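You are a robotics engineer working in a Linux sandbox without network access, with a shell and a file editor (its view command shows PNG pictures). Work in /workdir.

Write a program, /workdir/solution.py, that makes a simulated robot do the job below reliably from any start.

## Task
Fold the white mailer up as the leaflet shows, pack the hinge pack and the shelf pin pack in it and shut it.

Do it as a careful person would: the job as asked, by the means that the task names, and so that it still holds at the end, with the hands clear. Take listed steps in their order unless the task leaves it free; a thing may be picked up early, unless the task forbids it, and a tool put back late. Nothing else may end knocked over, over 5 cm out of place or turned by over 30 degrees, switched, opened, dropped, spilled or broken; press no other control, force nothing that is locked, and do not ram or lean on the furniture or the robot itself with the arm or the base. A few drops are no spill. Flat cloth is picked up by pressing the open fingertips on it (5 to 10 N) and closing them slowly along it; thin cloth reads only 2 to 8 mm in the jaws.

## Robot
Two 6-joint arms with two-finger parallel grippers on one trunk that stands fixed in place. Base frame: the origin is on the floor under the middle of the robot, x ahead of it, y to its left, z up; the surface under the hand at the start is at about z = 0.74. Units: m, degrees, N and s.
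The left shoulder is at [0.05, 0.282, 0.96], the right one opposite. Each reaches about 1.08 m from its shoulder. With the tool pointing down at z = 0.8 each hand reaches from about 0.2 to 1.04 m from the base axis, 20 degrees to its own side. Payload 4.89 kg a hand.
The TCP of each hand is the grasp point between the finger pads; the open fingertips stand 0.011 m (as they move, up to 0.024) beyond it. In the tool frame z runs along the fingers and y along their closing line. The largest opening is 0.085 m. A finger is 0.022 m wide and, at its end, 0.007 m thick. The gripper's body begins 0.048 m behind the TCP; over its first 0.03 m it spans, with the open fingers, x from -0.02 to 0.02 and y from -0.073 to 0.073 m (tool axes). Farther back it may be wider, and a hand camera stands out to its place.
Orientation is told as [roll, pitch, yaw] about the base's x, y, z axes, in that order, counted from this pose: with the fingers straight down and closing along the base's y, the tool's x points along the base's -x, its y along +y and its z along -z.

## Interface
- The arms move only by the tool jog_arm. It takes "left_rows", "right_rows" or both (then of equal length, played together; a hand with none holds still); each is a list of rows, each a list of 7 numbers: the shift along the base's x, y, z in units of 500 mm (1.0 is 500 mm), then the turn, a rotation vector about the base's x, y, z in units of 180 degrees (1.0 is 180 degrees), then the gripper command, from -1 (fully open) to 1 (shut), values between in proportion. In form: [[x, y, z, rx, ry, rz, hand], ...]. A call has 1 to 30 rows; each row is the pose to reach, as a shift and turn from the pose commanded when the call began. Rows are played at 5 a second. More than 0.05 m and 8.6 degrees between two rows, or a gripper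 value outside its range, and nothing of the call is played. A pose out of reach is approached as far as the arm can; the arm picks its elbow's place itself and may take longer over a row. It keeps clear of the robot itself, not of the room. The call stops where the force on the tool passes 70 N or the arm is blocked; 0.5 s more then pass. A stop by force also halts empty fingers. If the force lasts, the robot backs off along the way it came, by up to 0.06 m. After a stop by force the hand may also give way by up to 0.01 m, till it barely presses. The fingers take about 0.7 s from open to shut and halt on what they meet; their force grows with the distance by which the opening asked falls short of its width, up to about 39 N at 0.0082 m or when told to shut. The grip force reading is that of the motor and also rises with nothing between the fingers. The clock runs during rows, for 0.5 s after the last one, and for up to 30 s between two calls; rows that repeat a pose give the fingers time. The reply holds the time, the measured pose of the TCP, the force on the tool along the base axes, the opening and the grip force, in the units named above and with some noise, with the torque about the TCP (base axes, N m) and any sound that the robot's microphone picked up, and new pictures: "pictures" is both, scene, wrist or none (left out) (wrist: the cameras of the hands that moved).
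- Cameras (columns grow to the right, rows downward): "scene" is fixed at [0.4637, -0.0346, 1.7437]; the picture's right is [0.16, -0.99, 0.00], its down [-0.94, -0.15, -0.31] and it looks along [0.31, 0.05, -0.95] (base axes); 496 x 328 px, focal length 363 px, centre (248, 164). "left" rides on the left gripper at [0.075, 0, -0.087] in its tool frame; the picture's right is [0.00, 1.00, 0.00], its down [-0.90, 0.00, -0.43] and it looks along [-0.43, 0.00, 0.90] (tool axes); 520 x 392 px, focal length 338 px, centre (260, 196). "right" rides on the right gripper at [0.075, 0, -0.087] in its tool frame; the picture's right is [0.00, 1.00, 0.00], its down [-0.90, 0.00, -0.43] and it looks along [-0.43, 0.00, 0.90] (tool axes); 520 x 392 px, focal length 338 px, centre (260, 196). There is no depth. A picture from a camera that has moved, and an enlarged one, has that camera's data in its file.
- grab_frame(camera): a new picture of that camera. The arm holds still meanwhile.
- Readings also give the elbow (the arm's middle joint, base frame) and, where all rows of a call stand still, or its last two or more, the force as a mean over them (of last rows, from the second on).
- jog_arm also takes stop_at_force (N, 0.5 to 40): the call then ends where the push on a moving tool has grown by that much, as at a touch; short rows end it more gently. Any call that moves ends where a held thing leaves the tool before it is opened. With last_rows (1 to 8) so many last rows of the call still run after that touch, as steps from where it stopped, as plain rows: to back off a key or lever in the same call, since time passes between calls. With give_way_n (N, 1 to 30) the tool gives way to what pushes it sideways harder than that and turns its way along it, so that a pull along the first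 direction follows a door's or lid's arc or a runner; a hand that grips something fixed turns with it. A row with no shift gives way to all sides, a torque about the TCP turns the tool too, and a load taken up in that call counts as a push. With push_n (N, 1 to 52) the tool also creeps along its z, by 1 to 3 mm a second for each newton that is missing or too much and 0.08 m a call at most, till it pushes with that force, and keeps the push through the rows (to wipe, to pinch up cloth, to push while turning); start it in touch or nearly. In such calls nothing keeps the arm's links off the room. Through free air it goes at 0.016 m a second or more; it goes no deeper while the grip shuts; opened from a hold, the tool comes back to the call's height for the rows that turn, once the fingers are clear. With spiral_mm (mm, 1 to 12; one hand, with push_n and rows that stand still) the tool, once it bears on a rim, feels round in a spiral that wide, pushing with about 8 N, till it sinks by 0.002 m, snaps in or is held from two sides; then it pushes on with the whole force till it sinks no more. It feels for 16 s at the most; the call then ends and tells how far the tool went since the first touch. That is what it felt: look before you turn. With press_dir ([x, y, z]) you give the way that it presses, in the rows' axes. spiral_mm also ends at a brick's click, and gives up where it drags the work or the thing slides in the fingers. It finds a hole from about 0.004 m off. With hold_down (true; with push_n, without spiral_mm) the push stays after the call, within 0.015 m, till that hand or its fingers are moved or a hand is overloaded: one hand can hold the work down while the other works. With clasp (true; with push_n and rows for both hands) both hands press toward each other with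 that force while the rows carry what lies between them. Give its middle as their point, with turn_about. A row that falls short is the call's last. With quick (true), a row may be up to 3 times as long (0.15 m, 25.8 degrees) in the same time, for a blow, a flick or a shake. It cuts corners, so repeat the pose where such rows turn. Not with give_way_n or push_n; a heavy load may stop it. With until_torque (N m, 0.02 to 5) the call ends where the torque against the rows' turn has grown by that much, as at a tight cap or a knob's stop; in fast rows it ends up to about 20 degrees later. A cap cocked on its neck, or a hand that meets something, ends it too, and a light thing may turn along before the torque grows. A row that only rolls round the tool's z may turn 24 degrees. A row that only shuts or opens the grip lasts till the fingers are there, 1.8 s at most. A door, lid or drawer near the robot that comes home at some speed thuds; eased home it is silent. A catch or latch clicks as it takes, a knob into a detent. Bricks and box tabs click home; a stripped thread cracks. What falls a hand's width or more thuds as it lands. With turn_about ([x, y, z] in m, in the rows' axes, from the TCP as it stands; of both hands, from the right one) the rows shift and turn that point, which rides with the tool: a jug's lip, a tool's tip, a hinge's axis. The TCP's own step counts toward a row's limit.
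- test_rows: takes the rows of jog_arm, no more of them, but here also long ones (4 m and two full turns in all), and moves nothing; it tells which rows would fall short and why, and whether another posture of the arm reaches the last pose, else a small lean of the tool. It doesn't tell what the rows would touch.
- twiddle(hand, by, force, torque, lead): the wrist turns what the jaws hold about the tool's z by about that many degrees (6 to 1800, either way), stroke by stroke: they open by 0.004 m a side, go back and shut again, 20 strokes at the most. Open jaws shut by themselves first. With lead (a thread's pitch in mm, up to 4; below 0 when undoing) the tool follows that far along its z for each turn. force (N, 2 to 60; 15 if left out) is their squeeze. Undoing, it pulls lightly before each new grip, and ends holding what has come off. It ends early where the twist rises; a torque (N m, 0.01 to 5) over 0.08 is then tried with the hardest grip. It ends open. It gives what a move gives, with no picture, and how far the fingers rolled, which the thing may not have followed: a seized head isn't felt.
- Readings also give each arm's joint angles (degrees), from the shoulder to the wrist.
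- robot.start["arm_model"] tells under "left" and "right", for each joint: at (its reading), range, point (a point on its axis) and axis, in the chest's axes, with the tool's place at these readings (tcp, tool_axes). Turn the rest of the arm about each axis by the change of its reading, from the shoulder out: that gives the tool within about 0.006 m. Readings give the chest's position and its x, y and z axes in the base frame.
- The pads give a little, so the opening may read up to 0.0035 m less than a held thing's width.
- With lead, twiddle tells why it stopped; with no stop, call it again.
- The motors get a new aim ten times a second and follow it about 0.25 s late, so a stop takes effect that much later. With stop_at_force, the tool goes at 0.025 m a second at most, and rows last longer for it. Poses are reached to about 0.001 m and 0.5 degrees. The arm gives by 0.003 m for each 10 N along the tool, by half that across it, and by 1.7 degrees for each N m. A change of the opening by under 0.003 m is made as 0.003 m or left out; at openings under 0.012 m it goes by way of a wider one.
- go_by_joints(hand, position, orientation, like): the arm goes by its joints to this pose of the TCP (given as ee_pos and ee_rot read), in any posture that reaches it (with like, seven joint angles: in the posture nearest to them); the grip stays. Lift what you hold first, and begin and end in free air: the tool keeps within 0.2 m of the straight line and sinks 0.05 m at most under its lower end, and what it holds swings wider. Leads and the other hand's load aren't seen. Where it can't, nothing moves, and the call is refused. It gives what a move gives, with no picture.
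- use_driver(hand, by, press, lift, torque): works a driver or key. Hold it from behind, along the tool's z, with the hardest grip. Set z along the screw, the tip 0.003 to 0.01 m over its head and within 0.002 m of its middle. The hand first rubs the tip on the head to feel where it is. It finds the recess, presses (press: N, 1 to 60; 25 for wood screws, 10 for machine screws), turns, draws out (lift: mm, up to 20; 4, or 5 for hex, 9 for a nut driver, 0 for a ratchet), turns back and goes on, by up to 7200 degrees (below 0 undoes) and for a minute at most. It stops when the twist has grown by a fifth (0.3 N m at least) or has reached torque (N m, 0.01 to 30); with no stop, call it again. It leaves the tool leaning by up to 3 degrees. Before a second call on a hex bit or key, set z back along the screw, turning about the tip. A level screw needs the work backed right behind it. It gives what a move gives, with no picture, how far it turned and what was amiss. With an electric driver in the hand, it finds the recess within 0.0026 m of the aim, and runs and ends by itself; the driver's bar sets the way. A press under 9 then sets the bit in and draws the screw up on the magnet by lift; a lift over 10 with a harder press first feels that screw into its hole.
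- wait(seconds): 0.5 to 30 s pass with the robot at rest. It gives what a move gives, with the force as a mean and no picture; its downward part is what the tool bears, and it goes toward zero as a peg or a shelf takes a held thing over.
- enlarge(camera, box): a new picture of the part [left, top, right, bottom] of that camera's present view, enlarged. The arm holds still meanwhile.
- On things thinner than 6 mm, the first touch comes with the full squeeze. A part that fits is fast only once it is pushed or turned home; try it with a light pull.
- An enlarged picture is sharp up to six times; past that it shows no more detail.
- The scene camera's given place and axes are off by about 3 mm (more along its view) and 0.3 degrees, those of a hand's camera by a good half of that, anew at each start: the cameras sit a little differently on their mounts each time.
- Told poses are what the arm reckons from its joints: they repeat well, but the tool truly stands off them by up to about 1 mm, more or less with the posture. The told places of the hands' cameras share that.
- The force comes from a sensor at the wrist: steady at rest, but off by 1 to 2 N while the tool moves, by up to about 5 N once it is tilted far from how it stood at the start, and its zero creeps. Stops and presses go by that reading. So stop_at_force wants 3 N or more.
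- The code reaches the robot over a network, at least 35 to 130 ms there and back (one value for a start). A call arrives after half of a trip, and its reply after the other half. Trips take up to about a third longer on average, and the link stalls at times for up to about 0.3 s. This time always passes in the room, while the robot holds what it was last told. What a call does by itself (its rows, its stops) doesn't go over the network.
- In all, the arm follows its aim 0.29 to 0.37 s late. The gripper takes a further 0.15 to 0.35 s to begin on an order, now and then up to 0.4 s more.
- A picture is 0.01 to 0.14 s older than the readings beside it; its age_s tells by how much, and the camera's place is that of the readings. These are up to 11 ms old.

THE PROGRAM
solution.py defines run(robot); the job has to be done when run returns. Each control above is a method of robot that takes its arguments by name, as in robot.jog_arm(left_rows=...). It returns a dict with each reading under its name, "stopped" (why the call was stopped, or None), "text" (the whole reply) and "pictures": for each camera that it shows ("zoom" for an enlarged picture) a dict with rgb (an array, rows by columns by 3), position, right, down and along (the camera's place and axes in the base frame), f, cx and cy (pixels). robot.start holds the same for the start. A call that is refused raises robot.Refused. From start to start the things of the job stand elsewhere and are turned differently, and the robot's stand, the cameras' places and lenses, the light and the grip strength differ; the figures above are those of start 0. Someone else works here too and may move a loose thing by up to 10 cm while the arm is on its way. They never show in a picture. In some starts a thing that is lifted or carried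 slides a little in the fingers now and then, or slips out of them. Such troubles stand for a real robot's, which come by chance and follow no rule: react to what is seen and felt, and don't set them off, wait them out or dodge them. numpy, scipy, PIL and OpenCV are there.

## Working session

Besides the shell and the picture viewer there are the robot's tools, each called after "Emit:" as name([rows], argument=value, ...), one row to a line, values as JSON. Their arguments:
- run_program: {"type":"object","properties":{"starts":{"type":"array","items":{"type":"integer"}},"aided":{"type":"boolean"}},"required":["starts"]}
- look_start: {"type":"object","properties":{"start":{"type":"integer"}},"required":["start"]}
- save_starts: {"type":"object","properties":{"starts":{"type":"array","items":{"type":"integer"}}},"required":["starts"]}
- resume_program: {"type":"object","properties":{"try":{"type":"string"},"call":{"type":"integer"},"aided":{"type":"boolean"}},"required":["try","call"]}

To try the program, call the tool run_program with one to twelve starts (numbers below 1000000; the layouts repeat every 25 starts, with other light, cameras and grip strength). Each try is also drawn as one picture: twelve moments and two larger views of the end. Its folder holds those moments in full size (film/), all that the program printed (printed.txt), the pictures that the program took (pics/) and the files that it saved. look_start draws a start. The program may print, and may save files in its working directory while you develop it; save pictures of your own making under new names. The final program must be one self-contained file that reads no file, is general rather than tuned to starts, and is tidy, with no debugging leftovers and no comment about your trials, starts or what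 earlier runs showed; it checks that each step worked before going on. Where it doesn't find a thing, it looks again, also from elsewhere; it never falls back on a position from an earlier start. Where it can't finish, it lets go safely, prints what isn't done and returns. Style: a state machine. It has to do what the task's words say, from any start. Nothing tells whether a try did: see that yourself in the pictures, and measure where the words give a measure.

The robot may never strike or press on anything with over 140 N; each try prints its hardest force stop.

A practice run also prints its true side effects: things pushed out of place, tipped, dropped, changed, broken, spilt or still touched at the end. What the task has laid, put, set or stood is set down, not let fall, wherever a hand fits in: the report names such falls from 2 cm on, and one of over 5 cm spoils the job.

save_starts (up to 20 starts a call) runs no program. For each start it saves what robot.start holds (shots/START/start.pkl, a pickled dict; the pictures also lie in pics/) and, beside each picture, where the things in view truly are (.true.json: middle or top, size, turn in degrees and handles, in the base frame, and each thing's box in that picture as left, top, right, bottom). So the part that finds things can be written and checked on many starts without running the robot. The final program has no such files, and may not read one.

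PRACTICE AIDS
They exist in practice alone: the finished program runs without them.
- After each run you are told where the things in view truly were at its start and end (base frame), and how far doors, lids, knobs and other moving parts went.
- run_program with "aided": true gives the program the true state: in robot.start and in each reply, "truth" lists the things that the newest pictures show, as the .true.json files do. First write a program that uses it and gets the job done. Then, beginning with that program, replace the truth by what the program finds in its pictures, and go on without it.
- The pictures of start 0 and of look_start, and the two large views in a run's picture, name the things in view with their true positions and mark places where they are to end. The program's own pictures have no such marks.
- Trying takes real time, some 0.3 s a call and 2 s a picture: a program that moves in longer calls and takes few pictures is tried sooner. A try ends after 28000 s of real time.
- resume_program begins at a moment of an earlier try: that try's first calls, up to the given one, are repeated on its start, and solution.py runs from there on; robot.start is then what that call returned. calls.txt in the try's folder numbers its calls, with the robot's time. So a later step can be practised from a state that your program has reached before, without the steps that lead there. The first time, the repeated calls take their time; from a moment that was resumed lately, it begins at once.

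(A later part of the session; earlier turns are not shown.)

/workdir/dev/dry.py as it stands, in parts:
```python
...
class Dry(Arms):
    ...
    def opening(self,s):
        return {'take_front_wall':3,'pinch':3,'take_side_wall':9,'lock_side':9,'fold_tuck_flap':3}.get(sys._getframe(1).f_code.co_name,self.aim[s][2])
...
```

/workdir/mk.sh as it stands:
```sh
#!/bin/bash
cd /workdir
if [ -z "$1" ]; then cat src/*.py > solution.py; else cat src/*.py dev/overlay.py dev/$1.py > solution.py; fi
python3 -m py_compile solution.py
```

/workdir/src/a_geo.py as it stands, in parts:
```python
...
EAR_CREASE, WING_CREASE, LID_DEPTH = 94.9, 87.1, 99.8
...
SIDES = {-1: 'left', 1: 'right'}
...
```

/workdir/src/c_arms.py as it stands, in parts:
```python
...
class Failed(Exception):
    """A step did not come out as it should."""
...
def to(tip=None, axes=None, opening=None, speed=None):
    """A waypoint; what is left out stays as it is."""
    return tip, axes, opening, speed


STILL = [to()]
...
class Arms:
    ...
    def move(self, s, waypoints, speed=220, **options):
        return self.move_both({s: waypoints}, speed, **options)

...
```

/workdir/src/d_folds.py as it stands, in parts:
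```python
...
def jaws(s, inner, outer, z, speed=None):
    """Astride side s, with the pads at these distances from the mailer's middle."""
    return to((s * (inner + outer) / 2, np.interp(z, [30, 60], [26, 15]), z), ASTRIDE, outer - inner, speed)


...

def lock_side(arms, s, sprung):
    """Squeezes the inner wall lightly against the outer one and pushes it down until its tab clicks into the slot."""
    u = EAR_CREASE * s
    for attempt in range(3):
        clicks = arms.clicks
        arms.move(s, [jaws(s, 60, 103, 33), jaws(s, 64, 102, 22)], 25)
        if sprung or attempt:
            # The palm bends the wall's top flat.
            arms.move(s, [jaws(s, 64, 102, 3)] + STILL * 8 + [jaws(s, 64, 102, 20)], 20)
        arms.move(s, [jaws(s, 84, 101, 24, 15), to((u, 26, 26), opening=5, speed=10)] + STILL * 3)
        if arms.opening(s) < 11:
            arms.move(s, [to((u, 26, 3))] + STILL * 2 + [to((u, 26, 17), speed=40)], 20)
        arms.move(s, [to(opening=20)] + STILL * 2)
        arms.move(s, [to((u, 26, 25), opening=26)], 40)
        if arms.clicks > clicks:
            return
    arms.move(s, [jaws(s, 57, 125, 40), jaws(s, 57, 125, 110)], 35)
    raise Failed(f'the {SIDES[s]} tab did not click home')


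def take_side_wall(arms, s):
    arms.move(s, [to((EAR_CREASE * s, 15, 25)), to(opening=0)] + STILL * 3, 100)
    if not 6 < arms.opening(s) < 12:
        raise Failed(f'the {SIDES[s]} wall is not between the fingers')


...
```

```bash
cd /workdir && cat src/a_geo.py src/b_vision.py; cat sm.sh cl.sh dev/vis.py dev/overlay.py | head -120
```

```text
"""Folds the white mailer as its leaflet shows, packs both packs into it and shuts it.

Lengths are in mm, angles in degrees. The mailer's own frame has its origin under the
middle of the base, u to the right, v towards the lid and z up. A hand's pose is
(fingertips, axes, opening) in that frame.
"""
import re
from contextlib import suppress
from functools import partial

import cv2
import numpy as np
from scipy.optimize import least_squares
from scipy.spatial.transform import Rotation


# ---------------------------------------------------------------- geometry

def V(*values):
    return np.array(values, float)


def turn(axis, degrees):
    axis = np.asarray(axis, float)
    return Rotation.from_rotvec(axis / np.linalg.norm(axis) * np.radians(degrees)).as_matrix()


def RX(degrees):
    return turn((1, 0, 0), degrees)


def RY(degrees):
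    return turn((0, 1, 0), degrees)


def RZ(degrees):
    return turn((0, 0, 1), degrees)


def cos_sin(degrees):
    return np.cos(np.radians(degrees)), np.sin(np.radians(degrees))


def wrap(degrees, period=360):
    return (degrees + period / 2) % period - period / 2


def inside(points, polygon):
    """Which of the points (n x 2) lie in the polygon."""
    a = np.asarray(polygon, float)
    b = np.roll(a, -1, 0)
    x, y = points[:, :1], points[:, 1:2]
    rise = np.where(b[:, 1] == a[:, 1], 1e-9, b[:, 1] - a[:, 1])
    crossed = ((a[:, 1] > y) != (b[:, 1] > y)) & (x < a[:, 0] + (y - a[:, 1]) * (b[:, 0] - a[:, 0]) / rise)
    return crossed.sum(1) % 2 == 1


# ---------------------------------------------------------------- the things

TABLE_Z = 740.0
CARD = 2.8
HALF_WIDTH, HALF_DEPTH = 98.3, 51.5     # from the middle of the base to its creases
EAR_CREASE, WING_CREASE, LID_DEPTH = 94.9, 87.1, 99.8
LID_CREASE = V(0, HALF_DEPTH, 54.2)     # once the back wall stands
BLANK_MIDDLE, BLANK_RADIUS = V(0, 45, 0), 230
SIDES = {-1: 'left', 1: 'right'}
PACKS = {'hinge pack': V(70, 40, 18), 'shelf pin pack': V(60, 36, 18)}


def make_panels():
    """name -> (parent, point on the crease, direction away from it, outline on the flat blank)"""
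    def mirrored(half):
        return half + [(-u, v) for u, v in half[::-1] if u]

    panels = {
        'base': (None, None, None, mirrored([(98.3, -51.5), (98.3, 51.5)])),
        'front wall': ('base', (0, -51.5), (0, -1), mirrored(
            [(0, -93.6), (5.5, -95.2), (9.5, -99.1), (11, -104.6), (96, -104.6), (96, -51.5)])),
        'back wall': ('base', (0, 51.5), (0, 1), mirrored([(96, 51.5), (96, 105)])),
        'lid': ('back wall', (0, 104.3), (0, 1), mirrored([(88.1, 104.3), (88.1, 205.1)])),
        'tuck flap': ('lid', (0, 204.1), (0, 1), mirrored(
            [(82.8, 204.1), (82.8, 230), (81.1, 238.4), (76.4, 245.6), (69.2, 250.3), (60.8, 252)]))}
    ear = [(94.9, 55), (138.7, 55), (142.7, 59), (142.7, 86.8), (117.7, 101.3), (94.9, 103)]
    for s, side in SIDES.items():
        for name, parent, crease, outline in (
                ('front ear', 'front wall', 94.9, [(u, -v) for u, v in ear]),
                ('back ear', 'back wall', 94.9, ear),
                ('outer wall', 'base', 98.3, [(98.3, -53.2), (152.6, -53.2), (152.6, 53.2), (98.3, 53.2)]),
                ('wall top', f'{side} outer wall', 151.3,
                 [(151.3, -49.2), (158.1, -48.9), (158.1, 48.9), (151.3, 49.2)]),
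                ('inner wall', f'{side} wall top', 158.1,
                 [(158.1, -48.9), (209.7, -45.9), (209.7, -10), (212.7, -8), (212.7, 8), (209.7, 10),
                  (209.7, 45.9), (158.1, 48.9)]),
                ('lid wing', 'lid', 87.1,
                 [(87.1, 107.7), (96, 109), (103, 112.5), (110, 118), (117, 127), (124, 137), (131.3, 150),
                  (131.3, 182.7), (87.1, 197.7)])):
            panels[f'{side} {name}'] = (parent, (s * crease, 0), (s, 0), [(s * u, v) for u, v in outline])
    return panels


def make_rim(panels):
    """Points along the panels' borders: panel number, place, outward normal, and whether the border is a cut."""
    number, places, normals = [], [], []
    for i, (_, _, _, outline) in enumerate(panels.values()):
        for a, b in zip(V(*outline), np.roll(outline, -1, 0)):
            length = np.linalg.norm(b - a)
            count = int(length / 5)
            normal = V(b[1] - a[1], a[0] - b[0]) / length
            if inside(((a + b) / 2 + normal * 0.5)[None], outline)[0]:
                normal = -normal
            for k in range(count):
                number.append(i)
                places.append(a + (b - a) * (k + 0.5) / count)
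                normals.append(normal)
    places, normals = np.array(places), np.array(normals)
    joined = np.any([inside(places + 0.6 * normals, panel[3]) for panel in panels.values()], 0)
    return np.array(number), places, np.c_[normals, np.zeros(len(normals))], ~joined


PANELS = make_panels()
RIM_PANEL, RIM_PLACE, RIM_NORMAL, RIM_CUT = make_rim(PANELS)


class Mailer:
    """Where the mailer lies and how far each of its creases is folded."""

    def __init__(self, x, y, yaw, z=TABLE_Z, angles=None):
        self.x, self.y, self.yaw, self.z = x, y, yaw, z
        self.angles = dict(angles or {})

    def origin(self):
        return V(self.x, self.y, self.z)

    def get(self, name):
        return self.angles.get(name, 0.0) if name in PANELS else getattr(self, name)

    def changed(self, values):
        other = Mailer(self.x, self.y, self.yaw, self.z, self.angles)
        for name, value in values.items():
            if name in PANELS:
                other.angles[name] = value
            else:
                setattr(other, name, value)
        return other

    def placed(self):
        """For each panel, the turn and the shift from the flat blank into the base frame."""
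        place = {'base': (RZ(self.yaw), self.origin())}
        for name, (parent, point, away, _) in PANELS.items():
            if parent:
                fold, crease = turn((away[1], -away[0], 0), self.get(name)), V(*point, CARD / 2)
                axes, shift = place[parent]
                place[name] = (axes @ fold, axes @ (crease - fold @ crease) + shift)
        return np.array([p[0] for p in place.values()]), np.array([p[1] for p in place.values()])


# ---------------------------------------------------------------- seeing

class View:
    """A picture with its camera's place; the pixels that show a gripper are marked as hidden."""

    def __init__(self, camera, picture, grippers=(), table_colour=None):
        self.camera = camera
        self.rgb = picture['rgb'].astype(np.float32)
        self.told_eye = 1000 * V(*picture['position'])
        self.told_axes = V(picture['right'], picture['down'], picture['along'])
        self.f, self.centre = picture['f'], V(picture['cx'], picture['cy']) - 0.5
        self.remount(np.zeros(6))
        self.hidden = np.zeros(self.rgb.shape[:2], np.float32)
        for corners in grippers:
            if ((corners - self.eye) @ self.axes[2]).max() > 25:
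                cv2.fillConvexPoly(self.hidden, cv2.convexHull(self.project(corners).astype(np.int32)), 1)
        self.table_colour = self.measure_table_colour() if table_colour is None else table_colour
        red, _, blue = self.table_colour
        # Nil on the table, in its shadows and on the card's brown cut edges; positive on white card.
        self.pale = cv2.GaussianBlur(self.rgb[..., 2] - blue / red * self.rgb[..., 0], (0, 0), 0.7)
        smooth = cv2.GaussianBlur(self.rgb, (0, 0), 1.0)
        self.white = np.clip(self.pale / (smooth[..., 0] + 25) * 9 - 0.6, 0, 1) * (smooth[..., 0] > 0.45 * red)
        self.white = self.white.astype(np.float32)
        self.full_step = max(12.0, 0.33 * (1 - blue / red) * red)

    def remount(self, error):
        """Corrects the camera's place by a shift (mm) and a turn (degrees) in its own axes."""
        self.eye = self.told_eye + error[:3] @ self.told_axes
        self.axes = Rotation.from_rotvec(np.radians(error[3:])).as_matrix() @ self.told_axes

    def project(self, points):
        d = (points - self.eye) @ self.axes.T
        return self.centre + self.f * d[..., :2] / np.maximum(d[..., 2:], 10)

    def rays(self, pixels):
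        return np.concatenate([(pixels - self.centre) / self.f, np.ones_like(pixels[..., :1])], -1) @ self.axes

    def on_plane(self, pixels, z):
        rays = self.rays(pixels)
        return self.eye + rays * (z - self.eye[2]) / np.minimum(rays[..., 2:], -1e-3)

    def sample(self, image, pixels, outside=0.0):
        grid = pixels.astype(np.float32).reshape(-1, pixels.shape[-2], 2)
        values = cv2.remap(image, grid, None, cv2.INTER_LINEAR, borderValue=(outside,) * 3)
        return values.reshape(pixels.shape[:-1] + image.shape[2:])

    def shows(self, pixels):
        return self.sample(self.hidden, pixels, 1.0) < 0.1

    def from_above(self, xs, ys, z):
        """The pixels under a grid of places on a level plane."""
        x, y = np.meshgrid(xs, ys, indexing='ij')
        return self.project(np.stack([x, y, np.full(x.shape, z)], -1))

    def measure_table_colour(self):
        """The colour of the warm-toned part of the surface in front of the robot."""
        pixels = self.from_above(np.arange(700, 1000, 6), np.arange(-420, 420, 6), TABLE_Z)
        colours = self.sample(self.rgb, pixels)[self.shows(pixels)] + 1
        if len(colours) < 200:
            colours = self.rgb.reshape(-1, 3) + 1
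        colours = colours[colours[:, 0] > 0.4 * np.median(colours[:, 0])]
        warmth = np.log(colours[:, 0] / colours[:, 2])
        return np.median(colours[warmth > np.percentile(warmth, 85) - 0.15], 0)


class Rim:
    """The borders of the mailer's white faces that a view must show as a step from pale to not pale."""

    def __init__(self, view, mailer):
        self.view = view
        axes, shifts = mailer.placed()
        eyes = np.einsum('kji,kj->ki', axes, view.eye - shifts)
        self.panel, self.normal = RIM_PANEL, RIM_NORMAL
        self.flat = np.c_[RIM_PLACE, CARD * (eyes[RIM_PANEL, 2] > CARD / 2)]
        pixels, across = self.project(mailer)
        gaze = eyes[RIM_PANEL] - self.flat
        distance = np.linalg.norm(gaze, axis=1)
        facing, on_cut = abs(gaze[:, 2]) / distance, (gaze * RIM_NORMAL).sum(1) / distance
        unhidden = self.depth(pixels, axes, eyes) > distance - 1
        free_behind = np.all([np.isinf(self.depth(pixels + k * across, axes, eyes)) for k in (3, 6)], 0)
        cut_shows = RIM_CUT & (on_cut * CARD * view.f / distance > 1.2)
        keep = (unhidden & (facing > 0.17) & (free_behind | cut_shows)
                & view.shows(pixels - 4 * across) & view.shows(pixels + 4 * across))
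        self.panel, self.normal, self.flat = RIM_PANEL[keep], RIM_NORMAL[keep], self.flat[keep]
        self.outline = free_behind[keep]

    def depth(self, pixels, axes, eyes):
        """How far the nearest panel is along each pixel's ray."""
        rays = self.view.rays(pixels)
        rays /= np.linalg.norm(rays, axis=1, keepdims=True)
        nearest = np.full(len(rays), np.inf)
        for panel, panel_axes, eye in zip(PANELS.values(), axes, eyes):
            local = rays @ panel_axes
            t = (CARD / 2 - eye[2]) / (local[:, 2] + 1e-9)
            hit = (t > 0) & inside(eye[:2] + local[:, :2] * t[:, None], panel[3])
            nearest[hit] = np.minimum(nearest[hit], t[hit])
        return nearest

    def points(self, placed, offset=0.0):
        axes, shifts = placed
        return np.einsum('kij,kj->ki', axes[self.panel], self.flat + offset) + shifts[self.panel]

    def project(self, mailer):
        """Each border point's pixel, and the direction in the picture that leads off its face."""
        placed = mailer.placed()
        pixels, along, out = (self.view.project(self.points(placed, offset))
                              for offset in (0.0, np.cross(self.normal, (0, 0, 1)), self.normal))
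        across = (along - pixels)[:, ::-1] * (1, -1)
        across *= np.sign((across * (out - pixels)).sum(1, keepdims=True))
        return pixels, across / (np.linalg.norm(across, axis=1, keepdims=True) + 1e-9)

    def match(self, mailer, reach):
        """The step next to each border point, within reach pixels: its pixel, direction and strength (0 to 1)."""
        pixels, across = self.project(mailer)
        if not len(pixels):
            return pixels, across, np.zeros(0)
        offsets = np.arange(-reach - 2, reach + 2.1, 0.5)
        lines = pixels[:, None] + offsets[:, None] * across[:, None]
        aside = across[:, None, ::-1] * (1, -1)
        profile = np.mean([self.view.sample(self.view.pale, lines + k * aside) for k in (-2, -1, 0, 1, 2)], 0)
        step = (profile[:, :-6] - profile[:, 6:]) / self.view.full_step * self.view.shows(lines[:, 3:-3])
        before, here, after, offsets = step[:, :-2], step[:, 1:-1], step[:, 2:], offsets[4:-4]
        peaks = np.where((here >= before) & (here > after), np.clip(here, 0, 1), 0)
        best = np.arange(len(step)), np.argmax(peaks * (1 - 0.5 * abs(offsets) / reach), 1)
        bend = np.minimum(before[best] - 2 * here[best] + after[best], -1e-6)
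        shift = offsets[best[1]] + 0.5 * np.clip((before[best] - after[best]) / (2 * bend), -1, 1)
        return pixels + shift[:, None] * across, across, np.clip(peaks[best] * 2 - 0.3, 0, 1)


def agreement(views, mailer, reach=2):
    """How many border points should show, and how many do."""
    strengths = np.concatenate([Rim(view, mailer).match(mailer, reach)[2] for view in views])
    return len(strengths), strengths.sum()


def fit_mailer(views, mailer, spreads, reaches=(12, 8, 4, 2), mounts=None):
    """Fits the numbers named in spreads, each held near its given value by its spread.

    With mounts (camera -> error), the errors of the cameras' places are fitted as well.
    """
    names, cameras = list(spreads), list(mounts or ())
    given = V(*map(mailer.get, names), *[0] * 6 * len(cameras))
    spread = V(*spreads.values(), *[1.5, 1.5, 2.5, 0.2, 0.2, 0.2] * len(cameras))

    def apply(values):
        for camera, error in zip(cameras, values[len(names):].reshape(-1, 6)):
            mounts[camera] = error
        for view in views:
            if view.camera in cameras:
                view.remount(mounts[view.camera])
        return mailer.changed(dict(zip(names, values)))

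    def misses(values):
        placed = apply(values).placed()
        return np.concatenate([((rim.view.project(rim.points(placed)) - found) * across).sum(1)
                               for rim, (found, across, _) in zip(rims, matches)])

    values = given.copy()
    for reach in np.repeat(reaches, 2):
        now = apply(values)
        rims = [Rim(view, now) for view in views]
        matches = [rim.match(now, reach) for rim in rims]
        strength = np.concatenate([match[2] for match in matches])
        first = misses(values)
        slopes = np.array([misses(values + step) - first for step in 0.01 * np.eye(len(values))]).T / 0.01
        change = np.zeros(len(values))
< truncated lines 323-327 >
...e
    return apply(values)


def search_mailer(views, mailer, span, yaw_span, step, count=4):
    """The places within span of the given one where the outline best parts white from not white."""
    shifts = np.stack(np.meshgrid(*[np.arange(-span, span + 1, step)] * 2, [0]), -1).reshape(-1, 3)
    yaws = np.arange(-yaw_span, yaw_span + 1, step / 2)
    scores = np.zeros((len(yaws), len(shifts)))
    for view in views:
        rim = Rim(view, mailer)
        for sign in (-1, 1) if rim.outline.any() else ():
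            points = rim.points(mailer.placed(), sign * step * rim.normal)[rim.outline][::2] - mailer.origin()
            white = np.where(view.hidden > 0, 0.5, view.white).astype(np.float32)
            for i, yaw in enumerate(yaws):
                pixels = view.project(mailer.origin() + shifts[:, None] + points @ RZ(yaw).T)
                scores[i] -= sign * view.sample(white, pixels, 0.5).sum(1)
    found = []
    for _ in range(count):
        i, j = np.unravel_index(np.argmax(scores), scores.shape)
        found.append(mailer.changed({'x': mailer.x + shifts[j, 0], 'y': mailer.y + shifts[j, 1],
                                     'yaw': wrap(mailer.yaw + yaws[i])}))
        scores[np.ix_(abs(wrap(yaws - yaws[i])) < 1.2 * step,
                      np.linalg.norm(shifts - shifts[j], axis=1) < 2.2 * step)] = -np.inf
    return found


def surplus(views, mailer, reach=2):
    """By how much the border points that show outweigh those that are missing."""
    expected, seen = agreement(views, mailer, reach)
    return seen - 0.6 * expected


def straight_steps(view, pixels, width):
    """For each row of a grid of pixels, how strong a change of colour runs along all of it."""
    tone = np.log(view.sample(view.rgb, pixels) + 6)
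    tone = np.dstack([tone[..., 1], 2 * (tone[..., 1] - tone[..., 0]), tone[..., 1] - tone[..., 2]])
    known = view.shows(pixels) & (view.sample(view.white, pixels) < 0.9)
    steps = np.zeros(len(pixels))
    for row in range(width, len(pixels) - width):
        usable = known[row - width:row + width + 1].all(0)
        if usable.sum() > 0.2 * len(usable):
            change = tone[row + 1:row + width + 1, usable].mean(0) - tone[row - width:row, usable].mean(0)
            steps[row] = np.linalg.norm(np.median(change, 0))
    return steps


def find_table_edge(view, z, nearest=420, farthest=800):
    """The x of the table top's near edge, or None."""
    xs = np.arange(nearest, farthest, 1.0)
    steps = straight_steps(view, view.from_above(xs, np.arange(-480, 480, 4.0), z), 8)
    row = np.argmax(steps)
    near = slice(max(row - 4, 0), row + 5)
    return np.average(xs[near], weights=steps[near] ** 4) if steps[row] > 0.12 else None


def find_table_end(view, z, edge, s):
    """How far the table top is seen to reach to the side s."""
    ys = np.arange(300, 700, 3.0)
    pixels = view.from_above(np.arange(edge + 20, edge + 300, 4.0), -s * ys, z).swapaxes(0, 1)
    ends = (straight_steps(view, pixels, 3) > 0.12) | (view.shows(pixels).mean(1) < 0.2)
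    return ys[np.argmax(ends)] if ends.any() else ys[-1]


class Pack:
    """A pack lying on a level surface; size is its length, width and height as it lies."""

    def __init__(self, name, size, x, y, yaw, z):
        self.name, self.size, self.yaw = name, size, yaw
        self.foot = V(x, y, z)

    def corners(self):
        unit = V(*[(a, b, c) for a in (-0.5, 0.5) for b in (-0.5, 0.5) for c in (0, 1)])
        return self.foot + unit * self.size @ RZ(self.yaw).T


def find_spots(view, z, wanted, count=6):
    """The wanted places on the table that look most like a small thing lying there."""
    xs, ys = np.arange(400, 1200, 4.0), np.arange(-700, 700, 4.0)
    pixels = view.from_above(xs, ys, z + 12)
    tone = np.log((view.sample(view.rgb, pixels) + 10) / (view.table_colour + 10))
    tone = np.uint8(np.clip(128 + 60 * np.dstack([tone[..., 1], 2 * (tone[..., 0] - tone[..., 2])]), 0, 255))
    around = np.dstack([cv2.medianBlur(np.ascontiguousarray(tone[..., k]), 41) for k in (0, 1)])
    contrast = np.minimum(np.linalg.norm(tone.astype(float) - around, axis=2), 30) * view.shows(pixels)
    x, y = np.meshgrid(xs, ys, indexing='ij')
    score = (cv2.GaussianBlur(contrast, (0, 0), 3) - cv2.GaussianBlur(contrast, (0, 0), 12)) * wanted(x, y)
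    spots = []
    for _ in range(count):
        best = np.unravel_index(np.argmax(score), score.shape)
        spots.append(V(x[best], y[best], z + 12))
        score[np.hypot(x - x[best], y - y[best]) < 55] = -np.inf
    return spots


def pack_colour(view, name):
    """How much of the pack's colour each pixel has (1 is just enough): orange for hinges, teal for shelf pins."""
    red, green, blue = np.log((cv2.GaussianBlur(view.rgb, (0, 0), 0.6) + 12) / (view.table_colour + 12)).transpose(2, 0, 1)
    if name == 'hinge pack':
        amount = (2 * red - green - blue) / 0.27 * (red > -1.2)
    else:
        amount = (green - red) / 0.36 * (blue - green < 0.5) * (green > -1.3)
    return amount * (view.hidden == 0)


def pack_patches(view, name, scale):
    """The pixels of each patch of the pack's colour, with the white label that it frames; scale is pixels to the mm."""
    amount = pack_colour(view, name)
    gap = 2 * int(3 * scale) + 3
    count, patches = cv2.connectedComponents(cv2.dilate(np.uint8(amount > 1), np.ones((gap, gap), np.uint8)))
    _, labels, sizes, _ = cv2.connectedComponentsWithStats(np.uint8((view.white > 0.7) & (view.hidden == 0)))
    small = np.flatnonzero(sizes[:, cv2.CC_STAT_AREA] < 3000 * scale ** 2)
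    for number in np.flatnonzero(np.bincount(patches[amount > 1.5], minlength=count) > 60 * scale ** 2):
        patch = patches == number
        framed = np.isin(labels, np.intersect1d(labels[patch], small))
        yield np.argwhere(patch & (amount > 1) | framed)[:, ::-1].astype(float)


def find_pack(view, name, z, wanted):
    """The pack, if its outline fits round a patch of its colour at a wanted place; else None."""
    size = PACKS[name]
    scale = view.f / np.linalg.norm(view.on_plane(view.centre * (1, 0.7), z) - view.eye)
    directions = V(*[cos_sin(angle) for angle in range(0, 360, 10)]).T
    best, least_miss = None, 4.0
    for pixels in pack_patches(view, name, scale):
        x, y, _ = view.on_plane((pixels.min(0) + pixels.max(0)) / 2, z + size[2] / 2)
        if not wanted(x, y):
            continue
        extent = np.sort(pixels @ directions, 0)[-2] + 0.5
        for lying, doubt in ((size, 0), (size[[0, 2, 1]], 1)):
            def misses(place):
                return ((view.project(Pack(name, lying, *place, z).corners()) @ directions).max(0) - extent) / scale

            for yaw in (0, 60, 120):
                fit = least_squares(misses, (x, y, yaw), loss='soft_l1', max_nfev=25)
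                miss = np.mean(abs(fit.fun)) + doubt
                if miss < least_miss:
                    best, least_miss = Pack(name, lying, *fit.x, z), miss
    return best


def area_in_box(view, name, mailer):
    """How many square mm of the pack's colour show through the mouth of the open box."""
    mouth = np.stack(np.meshgrid(np.arange(-84, 85, 2), np.arange(-44, 45, 2), [LID_CREASE[2]]), -1).reshape(-1, 3)
    tone = np.log(view.sample(view.rgb, view.project(mailer.origin() + mouth @ RZ(mailer.yaw).T)) + 12)
    red, green, blue = (tone - np.median(tone, 0)).T
    return 4 * np.sum(red - blue > 0.55 if name == 'hinge pack' else green - red > 0.22)


def recognise(views, mailer, doubtful, fixed):
    """The mailer as the views show it, or None. Doubtful creases may be at any angle; fixed ones are as given."""
    place = {'x': 15, 'y': 15, 'yaw': 5}
    folds = {name: 4 for name in mailer.angles if name not in fixed}

    def refine(guess, unknown=doubtful):
        guess = fit_mailer(views, guess, place, (12, 6))
        for name in unknown:
            angles = range(-20, 101 if guess.get(name) > 10 else 16, 5)
            trials = [guess.changed({name: angle}) for angle in (guess.get(name), *angles)]
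            scores = V(*[surplus(views, trial, 3) for trial in trials])
            scores[0] += 4
            guess = trials[np.argmax(scores)]
        return fit_mailer(views, guess, {**place, **folds}, (6, 3, 2))

    def share(guess):
        expected, seen = agreement(views, guess)
        return seen / max(expected, 70)

    found = [refine(mailer)]
    if share(found[0]) < 0.9:
        found += map(refine, search_mailer(views, mailer, 40, 12, 8, 2))
    if max(map(share, found)) < 0.75:
        found += map(refine, search_mailer(views, mailer, 120, 40, 10))
    merit = partial(surplus, views)
    best = max(found, key=merit)
    if share(best) < 0.88:
        best = max(best, refine(best, folds), key=merit)
    return best if share(best) > 0.7 else None
#!/bin/bash
# summary of the newest runs
cd /workdir; n=${1:-$(ls runs | sort -V | tail -1 | cut -c1-3)}
for d in runs/${n}_start${2:-*}; do echo "== $d"; grep -hE "${3:-^(BEGIN|LOOK|PACK|PRINT)|FELLSHORT}" $(find $d -name log.txt) | sed -E 's/np.float64//g; s/array//g; s/  +/ /g' | cut -c1-${W:-170}; grep -A12 Traceback $d/printed.txt | tail -5; done
#!/bin/bash
# condensed log lines from stdin
sed -E 's/np.float64//g; s/array//g; s/  +/ /g; s/<[a-z_<>]+:[0-9]+\]/]/; s/ (llw|rlw|tf|lid|row|low|lwt|rwt|liw|riw|lbe|lfe|rbe|rfe)=-?[01]\b//g; s/ (lbe|lfe|rbe|rfe)=(88|89|90|91|92)\b//g' | cut -c1-${W:-170}

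import builtins, pickle, sys, os
np.set_printoptions(precision=1, suppress=True, linewidth=200)
def log(*a):
    with open('log.txt','a') as f: builtins.print(*a,file=f)
def print(*a):
    log('PRINT',*a); builtins.print(*a)
TRUTH={}; SEEN=[]; COUNT=[0]; PICS=[0]
def _note(r):
    if 'truth' in r:
        SEEN[:]=[t['name'].replace('white mailer','').strip() for t in r['truth']]
        for n,t in zip(SEEN,r['truth']): TRUTH[n]=t
def _short(n): return ''.join(x[0] for x in n.split()) if n!='lid' else 'lid'
def true_pose():
    t=TRUTH.get('')
    if t is None: return None
    return V(*t['centre'])*1000,t['yaw'],'' in SEEN
def _ang(self):
    o=' '.join(f"{_short(n)}={TRUTH[n]['now']:.0f}" for n in sorted(SEEN) if 'now' in TRUTH[n] and abs(TRUTH[n]['now'])>0.4)
    p=true_pose()
    if p and p[2]:
        d=(p[0]-self.origin)@self.axes; o+=f" @{d[0]:.0f},{d[1]:.0f},{d[2]:.0f} y{p[1]:.0f}"+(f" tilt{TRUTH['']['tilt']}" if TRUTH[''].get('tilt') else '')
    return o
_call=Arms.call
def _logged(self,control,**k):
    if not COUNT[0]: _note(self.robot.start)
    r=_call(self,control,**k); _note(r); COUNT[0]+=1
    f=sys._getframe(1); where=[]
    while f:
        if f.f_code.co_name not in ('move','move_both','<dictcomp>','<listcomp>','wait') and len(where)<2: where.append(f'{f.f_code.co_name}:{f.f_lineno}')
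        f=f.f_back
    g=lambda v:','.join(f'{x:.1f}' for x in v)
    if control in ('jog_arm','wait'):
        hs=[s for s in SIDES if SIDES[s]+'_rows' in k or np.linalg.norm(self.reply[SIDES[s]+'_contact_force'])>7]
        log(f"[{COUNT[0]} {r['clock']:.0f}s {'<'.join(where)}]",*[f"{SIDES[s][0]}:{g(self.tip(s))} F {g(V(*r[SIDES[s]+'_contact_force'])@self.axes)} w{self.opening(s):.1f} g{r[SIDES[s]+'_finger_force']:.0f}" for s in hs],'|',_ang(self),*(['STOP',r['stopped'][:70]] if r['stopped'] else []),*(['HEARD',r['heard']] if r.get('heard') else []),*(['FELLSHORT'] if 'fell short' in r['text'] or 'short by' in r['text'] else []))
    if control=='test_rows': log(f"[{COUNT[0]} test_rows]",{k:v for k,v in r.items() if k!='truth'} if 'VERB' in globals() else r['text'][:100])
    if control in ('grab_frame','enlarge'):
        PICS[0]+=1
        with open(f'v{PICS[0]:03d}.pkl','wb') as fh: pickle.dump(dict(camera=k['camera'],control=control,picture=r['pictures']['zoom' if control=='enlarge' else k['camera']],grippers=self.grippers(k['camera']),truth={n:TRUTH[n] for n in SEEN},known=dict(TRUTH),where=where,call=COUNT[0]),fh)
    return r
Arms.call=_logged
USE_TRUTH=False
_recognise=recognise
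def true_mailer(m):
    t=TRUTH.get(''); ang=dict(m.angles)
    for n in PANELS:
        if n in FRESH and 'now' in TRUTH[n] and (n in ang or abs(TRUTH[n]['now'])>3): ang[n]=TRUTH[n]['now']
    if '' not in FRESH: return Mailer(m.x,m.y,m.yaw,m.z,ang)
    return Mailer(t['centre'][0]*1000,t['centre'][1]*1000,t['yaw'],m.z,ang)
FRESH=set()
_view=Job.view
def _v(self,camera,box=None):
    v=_view(self,camera,box)
    if camera!='right': FRESH.clear()
    FRESH.update(SEEN); v.number=PICS[0]; return v
Job.view=_v
def recognise(views,mailer,doubtful,fixed):
    m=_recognise(views,mailer,doubtful,fixed); t=true_mailer(m or mailer)
    with open('looks.txt','a') as f: f.write(repr(dict(views=[v.number for v in views],guess=(float(mailer.x),float(mailer.y),float(mailer.yaw),float(mailer.z),{k:float(v) for k,v in mailer.angles.items()}),doubtful=list(doubtful),fixed=sorted(fixed),true=(float(t.x),float(t.y),float(t.yaw),float(t.z),{k:float(v) for k,v in t.angles.items()}),fresh=sorted(FRESH),mounts={k:[float(x) for x in v] for k,v in JOB[0].mounts.items()},colours={k:[float(x) for x in v] for k,v in JOB[0].table_colours.items()}))+'\n')
    if m is None: log('LOOK',[v.number for v in views],'none')
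    else:
        e,n=agreement(views,m)
        log('LOOK',[v.number for v in views],f'{n/e:.2f}/{e} err',V(m.x-t.x,m.y-t.y,wrap(m.yaw-t.yaw)),'guess',V(mailer.x-t.x,mailer.y-t.y,wrap(mailer.yaw-t.yaw)),*[f'{_short(k)}={m.get(k):.0f}/{t.get(k):.0f}' for k in t.angles if k in doubtful or abs(m.get(k)-t.get(k))>3],'' if '' in FRESH else 'nobase')
    return t if USE_TRUTH and mailer.angles else m
_find_pack=find_pack
def find_pack(view,name,z,wanted):
    p=_find_pack(view,name,z,wanted); t=TRUTH.get(name)
    if p or name in SEEN: log('PACK',name[:5],view.number,'none' if p is None else (p.foot[:2]-1000*V(*t['centre'][:2]) if t else '?',t and round(float(wrap(p.yaw-t['yaw'],180)),1),float(p.size[2])),t and (t['centre'],t['yaw'],t.get('tilt')))
    return p
JOB=[None]
_begin=Job.begin
def _b(self,task,*a,**k):
    JOB[0]=self; log('BEGIN',task,'call',COUNT[0])
    with open(f'state{COUNT[0]:03d}.txt','w') as f: f.write(repr(dump(self)))
    return _begin(self,task,*a,**k)
Job.begin=_b
def dump(j):
    m=j.mailer; L=lambda v:[float(x) for x in v]
    return dict(edge=j.edge and float(j.edge),ends={k:float(v) for k,v in j.ends.items()},colours={k:L(v) for k,v in j.table_colours.items()},mounts={k:L(v) for k,v in j.mounts.items()},
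      mailer=m and (float(m.x),float(m.y),float(m.yaw),float(m.z),{k:float(v) for k,v in m.angles.items()}),packs={k:(L(p.size),*L(p.foot[:2]),float(p.yaw),float(p.foot[2])) for k,p in j.packs.items()},packed=sorted(j.packed),fixed=sorted(j.fixed))
def restore(j,d):
    JOB[0]=j; j.edge=d['edge']; j.ends=d['ends']; j.table_colours={k:np.float32(v) for k,v in d['colours'].items()}; j.mounts={k:V(*v) for k,v in d['mounts'].items()}
    j.mailer=Mailer(*d['mailer']); j.packs={k:Pack(k,V(*p[0]),*p[1:]) for k,p in d['packs'].items()}; j.packed=set(d['packed']); j.fixed=set(d['fixed'])
```

```bash
cd /workdir && python3 - <<'E'
import re
p='src/d_folds.py'; t=open(p).read()
old=t[t.index("def lock_side"):t.index("def take_side_wall")]
new='''def lock_side(arms, s):
    """Squeezes the inner wall against the outer one and pushes it down until its tab clicks into the slot."""
    u = EAR_CREASE * s
    for _ in range(3):
        clicks = arms.clicks
        arms.move(s, [jaws(s, 60, 103, 33), jaws(s, 64, 102, 22)] + STILL, 25)
        if arms.opening(s) > 44:
            break
        arms.move(s, [jaws(s, 84, 101, 24, 15), to((u, 26, 26), opening=5, speed=10)] + STILL * 3)
        if arms.opening(s) < 11:
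            arms.move(s, [to((u, 26, -4))] + STILL * 8 + [to((u, 26, 17), speed=40)], 20)
        arms.move(s, [to(opening=20)] + STILL * 2)
        arms.move(s, [to((u, 26, 25), opening=26)], 40)
        if arms.clicks > clicks:
            return
    arms.move(s, [jaws(s, 57, 125, 40), jaws(s, 57, 125, 110)], 35)
    raise Failed(f'the {SIDES[s]} tab did not click home')


'''
t=t.replace(old,new); open(p,'w').write(t)
p='src/e_job.py'; t=open(p).read()
t=t.replace("lock_side(arms, s, sprung)","lock_side(arms, s)"); open(p,'w').write(t)
E
./mk.sh vis && cat dev/vis.py && python3 dev/dry.py 2>&1 | tail -5
```

```text
                                  ~~~~^^^^^^^^
  File "/workdir/dev/dry.py", line 44, in flow
    raise_side(a,s); lock_side(a,s,True)
                     ~~~~~~~~~^^^^^^^^^^
TypeError: lock_side() takes 2 positional arguments but 3 were given
```

Emit:
run_program(starts=[14,9,12,24], aided=true)

```text
start 14: the program ran to its end; ended at 575 s after 271 calls; force stops 0; side effects: none; picture: runs/059_start14/film.png
truly, at the start (base frame, m): white mailer middle [0.871, 0.059, 0.741], turned 116.0 degrees; hinge pack middle [0.863, 0.273, 0.749], turned 118.0 degrees; white mailer inside top [0.868, 0.057, 0.743], turned 116.0 degrees; shelf pin pack middle [0.832, -0.308, 0.749], turned 62.0 degrees; white mailer right inner wall middle [0.79, 0.223, 0.741], turned to 0.0 degrees (shut 90.0, open 0.0); white mailer right wall top middle [0.802, 0.197, 0.741], turned to -0.0 degrees (shut 90.0, open 0.0); white mailer right back ear middle [0.751, 0.13, 0.741], turned to 0.0 degrees (shut 90.0, open 0.0); white mailer right outer wall middle [0.816, 0.171, 0.741], turned to -0.0 degrees (shut 90.0, open 0.0); white mailer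 tuck flap middle [0.668, -0.042, 0.741], turned to -0.0 degrees (shut 90.0, open 0.0); white mailer right lid wing middle [0.685, 0.085, 0.741], turned to 0.0 degrees (shut 90.0, open 0.0); white mailer right front ear middle [0.888, 0.198, 0.741], turned to -0.0 degrees (shut 90.0, open 0.0); white mailer left lid wing middle [0.779, -0.105, 0.741], turned to 0.0 degrees (shut 90.0, open 0.0); white mailer lid middle [0.733, -0.01, 0.741], turned to -0.0 degrees (shut 90.0, open 0.0); white mailer back wall middle [0.801, 0.024, 0.741], turned to -0.0 degrees (shut 90.0, open 0.0)
truly, at the end (base frame, m): white mailer middle [0.698, 0.0, 0.741], turned -91.0 degrees; white mailer right wall top middle [0.697, -0.095, 0.794], turned to 90.9 degrees (shut 90.0, open 0.0); white mailer lid middle [0.698, 0.0, 0.792], turned to 91.4 degrees (shut 90.0, open 0.0); white mailer right lid wing middle [0.697, -0.086, 0.773], turned to 94.6 degrees (shut 90.0, open 0.0); white mailer right inner wall middle [0.697, -0.091, 0.769], turned to 88.3 degrees (shut 90.0, open 0.0); white mailer right outer wall middle [0.697, -0.099, 0.768], turned to 89.5 degrees (shut 90.0, open 0.0); white mailer left wall top middle [0.699, 0.095, 0.794], turned to 91.9 degrees (shut 90.0, open 0.0); white mailer front wall middle [0.646, 0.001, 0.768], turned to 89.2 degrees (shut 90.0, open 0.0); white mailer tuck flap middle [0.649, 0.001, 0.767], turned to 88.1 degrees (shut 90.0, open 0.0); white mailer left front ear middle [0.669, 0.095, 0.767], turned to 89.4 degrees (shut 90.0, open 0.0); white mailer back wall middle [0.749, -0.001, 0.768], turned to 91.3 degrees (shut 90.0, open 0.0); white mailer left lid wing middle [0.699, 0.084, 0.773], turned to 98.2 degrees (shut 90.0,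 open 0.0); white mailer left inner wall middle [0.699, 0.091, 0.769], turned to 87.3 degrees (shut 90.0, open 0.0); white mailer left outer wall middle [0.699, 0.098, 0.768], turned to 89.5 degrees (shut 90.0, open 0.0)
truly, parts that move: white mailer right inner wall turns from 90 (shut) to 0 (open) degrees: 0 at the start, 0 to 109.8 on the way, 88.3 at the end; white mailer right wall top turns from 90 (shut) to 0 (open) degrees: -0 at the start, -0 to 98.6 on the way, 90.9 at the end; white mailer right back ear turns from 90 (shut) to 0 (open) degrees: 0 at the start, -6.1 to 160.8 on the way, 89.4 at the end; white mailer right outer wall turns from 90 (shut) to 0 (open) degrees: -0 at the start, -0 to 90.5 on the way, 89.5 at the end; white mailer tuck flap turns from 90 (shut) to 0 (open) degrees: -0 at the start, -3.8 to 113.9 on the way, 88.1 at the end; white mailer right lid wing turns from 90 (shut) to 0 (open) degrees: 0 at the start, 0 to 165.2 on the way, 94.6 at the end; white mailer right front ear turns from 90 (shut) to 0 (open) degrees: -0 at the start, -36.3 to 163.9 on the way, 89.4 at the end; white mailer left lid wing turns from 90 (shut) to 0 (open) degrees: 0 at the start, 0 to 168.7 on the way, 98.2 at the end
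The mailer is folded, packed and shut.

start 9: the program ran to its end; ended at 568 s after 261 calls; force stops 0; side effects: none; picture: runs/059_start9/film.png
truly, at the start (base frame, m): white mailer middle [0.766, 0.036, 0.741], turned 79.0 degrees; hinge pack middle [0.827, 0.521, 0.749], turned -104.0 degrees; white mailer inside top [0.762, 0.037, 0.743], turned 79.0 degrees; shelf pin pack middle [0.986, -0.082, 0.749], turned -33.0 degrees; white mailer left back ear middle [0.668, -0.064, 0.741], turned to 0.0 degrees (shut 90.0, open 0.0); white mailer left inner wall middle [0.73, -0.144, 0.741], turned to 0.0 degrees (shut 90.0, open 0.0); white mailer left wall top middle [0.736, -0.115, 0.741], turned to 0.0 degrees (shut 90.0, open 0.0); white mailer left lid wing middle [0.593, -0.037, 0.741], turned to 0.0 degrees (shut 90.0, open 0.0); white mailer left outer wall middle [0.742, -0.086, 0.741], turned to -0.0 degrees (shut 90.0, open 0.0); white mailer left front ear middle [0.819, -0.093, 0.741], turned to -0.0 degrees (shut 90.0, open 0.0); white mailer back wall middle [0.69, 0.052, 0.741], turned to -0.0 degrees (shut 90.0, open 0.0); white mailer lid middle [0.615, 0.067, 0.741], turned to -0.0 degrees (shut 90.0, open 0.0); white mailer tuck flap middle [0.543, 0.081, 0.741], turned to -0.0 degrees (shut 90.0, open 0.0); white mailer front wall middle [0.843, 0.021, 0.741], turned to 0.0 degrees (shut 90.0, open 0.0); white mailer right lid wing middle [0.635, 0.171, 0.741], turned to 0.0 degrees (shut 90.0, open 0.0); white mailer right back ear middle [0.714, 0.166, 0.741], turned to 0.0 degrees (shut 90.0, open 0.0)
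truly, at the end (base frame, m): white mailer middle [0.645, -0.002, 0.741], turned -90.0 degrees; shelf pin pack middle [0.648, -0.031, 0.752], turned 0.0 degrees; white mailer right wall top middle [0.645, -0.097, 0.795], turned to 90.4 degrees (shut 90.0, open 0.0); white mailer lid middle [0.645, -0.002, 0.792], turned to 91.2 degrees (shut 90.0, open 0.0); white mailer right lid wing middle [0.645, -0.087, 0.773], turned to 94.6 degrees (shut 90.0, open 0.0); white mailer right inner wall middle [0.645, -0.093, 0.769], turned to 88.8 degrees (shut 90.0, open 0.0); white mailer right outer wall middle [0.645, -0.1, 0.768], turned to 89.5 degrees (shut 90.0, open 0.0); white mailer left wall top middle [0.645, 0.094, 0.794], turned to 92.2 degrees (shut 90.0, open 0.0); white mailer front wall middle [0.593, -0.002, 0.768], turned to 89.0 degrees (shut 90.0, open 0.0); white mailer tuck flap middle [0.596, -0.002, 0.767], turned to 88.3 degrees (shut 90.0, open 0.0); white mailer left front ear middle [0.615, 0.093, 0.767], turned to 89.4 degrees (shut 90.0, open 0.0); white mailer back wall middle [0.696, -0.002, 0.768], turned to 91.4 degrees (shut 90.0, open 0.0); white mailer left lid wing middle [0.645, 0.083, 0.773], turned to 96.3 degrees (shut 90.0, open 0.0); white mailer left inner wall middle [0.645, 0.09, 0.769], turned to 87.0 degrees (shut 90.0, open 0.0); white mailer left outer wall middle [0.645, 0.097, 0.768], turned to 89.5 degrees (shut 90.0, open 0.0)
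truly, parts that move: white mailer left back ear turns from 90 (shut) to 0 (open) degrees: 0 at the start, -6.6 to 162.3 on the way, 89.4 at the end; white mailer left inner wall turns from 90 (shut) to 0 (open) degrees: 0 at the start, 0 to 109.5 on the way, 87 at the end; white mailer left wall top turns from 90 (shut) to 0 (open) degrees: 0 at the start, 0 to 98.7 on the way, 92.2 at the end; white mailer left lid wing turns from 90 (shut) to 0 (open) degrees: 0 at the start, 0 to 164.9 on the way, 96.3 at the end; white mailer left outer wall turns from 90 (shut) to 0 (open) degrees: -0 at the start, -0 to 90.5 on the way, 89.5 at the end; white mailer left front ear turns from 90 (shut) to 0 (open) degrees: -0 at the start, -34.9 to 163.3 on the way, 89.4 at the end; white mailer back wall turns from 90 (shut) to 0 (open) degrees: -0 at the start, -0 to 137.8 on the way, 91.4 at the end; white mailer lid turns from 90 (shut) to 0 (open) degrees: -0 at the start, -28.9 to 91.2 on the way, 91.2 at the end
The mailer is folded, packed and shut.

start 12: the program ran to its end; ended at 574 s after 270 calls; force stops 0; side effects: none; picture: runs/059_start12/film.png
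truly, at the start (base frame, m): white mailer middle [0.885, -0.054, 0.741], turned 96.0 degrees; hinge pack middle [0.834, 0.224, 0.749], turned 30.0 degrees; white mailer inside top [0.881, -0.054, 0.743], turned 96.0 degrees; shelf pin pack middle [0.883, -0.341, 0.749], turned -64.0 degrees; white mailer left lid wing middle [0.743, -0.176, 0.741], turned to 0.0 degrees (shut 90.0, open 0.0); white mailer tuck flap middle [0.66, -0.078, 0.741], turned to -0.0 degrees (shut 90.0, open 0.0); white mailer lid middle [0.732, -0.07, 0.741], turned to -0.0 degrees (shut 90.0, open 0.0); white mailer left back ear middle [0.822, -0.178, 0.741], turned to 0.0 degrees (shut 90.0, open 0.0); white mailer back wall middle [0.808, -0.062, 0.741], turned to -0.0 degrees (shut 90.0, open 0.0); white mailer left inner wall middle [0.905, -0.236, 0.741], turned to -0.0 degrees (shut 90.0, open 0.0); white mailer left wall top middle [0.902, -0.208, 0.741], turned to -0.0 degrees (shut 90.0, open 0.0); white mailer left outer wall middle [0.899, -0.178, 0.741], turned to -0.0 degrees (shut 90.0, open 0.0); white mailer right lid wing middle [0.72, 0.035, 0.741], turned to 0.0 degrees (shut 90.0, open 0.0)
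truly, at the end (base frame, m): white mailer middle [0.765, -0.002, 0.741], turned -87.0 degrees; white mailer right wall top middle [0.77, -0.097, 0.794], turned to 90.8 degrees (shut 90.0, open 0.0); white mailer lid middle [0.765, -0.001, 0.792], turned to 91.4 degrees (shut 90.0, open 0.0); white mailer right lid wing middle [0.77, -0.087, 0.773], turned to 95.2 degrees (shut 90.0, open 0.0); white mailer right inner wall middle [0.769, -0.093, 0.769], turned to 88.4 degrees (shut 90.0, open 0.0); white mailer right outer wall middle [0.77, -0.1, 0.768], turned to 89.5 degrees (shut 90.0, open 0.0); white mailer left wall top middle [0.761, 0.094, 0.794], turned to 92.2 degrees (shut 90.0, open 0.0); white mailer front wall middle [0.713, -0.004, 0.768], turned to 89.2 degrees (shut 90.0, open 0.0); white mailer tuck flap middle [0.716, -0.004, 0.767], turned to 88.1 degrees (shut 90.0, open 0.0); white mailer left front ear middle [0.731, 0.092, 0.767], turned to 89.4 degrees (shut 90.0, open 0.0); white mailer back wall middle [0.816, 0.001, 0.768], turned to 91.3 degrees (shut 90.0, open 0.0); white mailer left lid wing middle [0.762, 0.083, 0.773], turned to 95.8 degrees (shut 90.0, open 0.0); white mailer left inner wall middle [0.761, 0.09, 0.769], turned to 87.0 degrees (shut 90.0, open 0.0); white mailer left outer wall middle [0.76, 0.097, 0.768], turned to 89.5 degrees (shut 90.0, open 0.0)
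truly, parts that move: white mailer left lid wing turns from 90 (shut) to 0 (open) degrees: 0 at the start, 0 to 163.8 on the way, 95.8 at the end; white mailer tuck flap turns from 90 (shut) to 0 (open) degrees: -0 at the start, -4.1 to 114.5 on the way, 88.1 at the end; white mailer lid turns from 90 (shut) to 0 (open) degrees: -0 at the start, -29.3 to 91.4 on the way, 91.4 at the end; white mailer left back ear turns from 90 (shut) to 0 (open) degrees: 0 at the start, -5.9 to 163.1 on the way, 89.4 at the end; white mailer back wall turns from 90 (shut) to 0 (open) degrees: -0 at the start, -0.2 to 137.5 on the way, 91.3 at the end; white mailer left inner wall turns from 90 (shut) to 0 (open) degrees: -0 at the start, -0 to 108.7 on the way, 87 at the end; white mailer left wall top turns from 90 (shut) to 0 (open) degrees: -0 at the start, -0 to 98.8 on the way, 92.2 at the end; white mailer left outer wall turns from 90 (shut) to 0 (open) degrees: -0 at the start, -0 to 90.5 on the way, 89.5 at the end
In "survey", the edge of the table is not seen.
The mailer is folded, packed and shut.

start 24: the program ran to its end; ended at 550 s after 257 calls; force stops 0; side effects: none; picture: runs/059_start24/film.png
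truly, at the start (base frame, m): white mailer middle [0.68, 0.054, 0.741], turned 164.0 degrees; hinge pack middle [0.68, 0.289, 0.749], turned 98.0 degrees; white mailer inside top [0.679, 0.051, 0.743], turned 164.0 degrees; shelf pin pack middle [0.642, -0.316, 0.749], turned 135.0 degrees; white mailer tuck flap middle [0.616, -0.164, 0.741], turned to -0.0 degrees (shut 90.0, open 0.0); white mailer lid middle [0.637, -0.094, 0.741], turned to -0.0 degrees (shut 90.0, open 0.0); white mailer right front ear middle [0.589, 0.161, 0.741], turned to -0.0 degrees (shut 90.0, open 0.0); white mailer right lid wing middle [0.535, -0.065, 0.741], turned to 0.0 degrees (shut 90.0, open 0.0); white mailer front wall middle [0.701, 0.129, 0.741], turned to 0.0 degrees (shut 90.0, open 0.0); white mailer left lid wing middle [0.738, -0.124, 0.741], turned to 0.0 degrees (shut 90.0, open 0.0); white mailer right outer wall middle [0.56, 0.089, 0.741], turned to -0.0 degrees (shut 90.0, open 0.0); white mailer right wall top middle [0.531, 0.098, 0.741], turned to -0.0 degrees (shut 90.0, open 0.0); white mailer right inner wall middle [0.503, 0.106, 0.741], turned to -0.0 degrees (shut 90.0, open 0.0); white mailer back wall middle [0.658, -0.021, 0.741], turned to -0.0 degrees (shut 90.0, open 0.0); white mailer right back ear middle [0.546, 0.014, 0.741], turned to 0.0 degrees (shut 90.0, open 0.0); white mailer left back ear middle [0.771, -0.052, 0.741], turned to 0.0 degrees (shut 90.0, open 0.0)
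truly, at the end (base frame, m): white mailer middle [0.597, -0.005, 0.741], turned -91.0 degrees; white mailer right wall top middle [0.596, -0.1, 0.795], turned to 83.5 degrees (shut 90.0, open 0.0); white mailer lid middle [0.597, -0.005, 0.792], turned to 91.2 degrees (shut 90.0, open 0.0); white mailer right lid wing middle [0.596, -0.09, 0.773], turned to 94.0 degrees (shut 90.0, open 0.0); white mailer right inner wall middle [0.596, -0.096, 0.77], turned to 95.7 degrees (shut 90.0, open 0.0); white mailer right front ear middle [0.566, -0.099, 0.767], turned to 89.4 degrees (shut 90.0, open 0.0); white mailer right outer wall middle [0.596, -0.103, 0.768], turned to 89.5 degrees (shut 90.0, open 0.0); white mailer left wall top middle [0.598, 0.09, 0.795], turned to 85.2 degrees (shut 90.0, open 0.0); white mailer left front ear middle [0.524, 0.096, 0.766], turned to -78.4 degrees (shut 90.0, open 0.0); white mailer front wall middle [0.545, -0.004, 0.768], turned to 88.0 degrees (shut 90.0, open 0.0); white mailer tuck flap middle [0.548, -0.004, 0.767], turned to 88.3 degrees (shut 90.0, open 0.0); white mailer back wall middle [0.648, -0.006, 0.768], turned to 91.4 degrees (shut 90.0, open 0.0); white mailer left lid wing middle [0.599, 0.08, 0.773], turned to 96.8 degrees (shut 90.0, open 0.0); white mailer left inner wall middle [0.598, 0.087, 0.769], turned to 94.0 degrees (shut 90.0, open 0.0); white mailer left outer wall middle [0.598, 0.094, 0.768], turned to 89.5 degrees (shut 90.0, open 0.0)
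truly, parts that move: white mailer tuck flap turns from 90 (shut) to 0 (open) degrees: -0 at the start, -5.1 to 113.7 on the way, 88.3 at the end; white mailer lid turns from 90 (shut) to 0 (open) degrees: -0 at the start, -28.3 to 91.2 on the way, 91.2 at the end; white mailer right front ear turns from 90 (shut) to 0 (open) degrees: -0 at the start, -43.2 to 164.7 on the way, 89.4 at the end; white mailer right lid wing turns from 90 (shut) to 0 (open) degrees: 0 at the start, 0 to 162.3 on the way, 94 at the end; white mailer front wall turns from 90 (shut) to 0 (open) degrees: 0 at the start, -2.1 to 150.5 on the way, 88 at the end; white mailer left lid wing turns from 90 (shut) to 0 (open) degrees: 0 at the start, 0 to 165.6 on the way, 96.8 at the end; white mailer right outer wall turns from 90 (shut) to 0 (open) degrees: -0 at the start, -0 to 90.5 on the way, 89.5 at the end; white mailer right wall top turns from 90 (shut) to 0 (open) degrees: -0 at the start, -0 to 99.1 on the way, 83.5 at the end
The mailer is folded, packed and shut.
```

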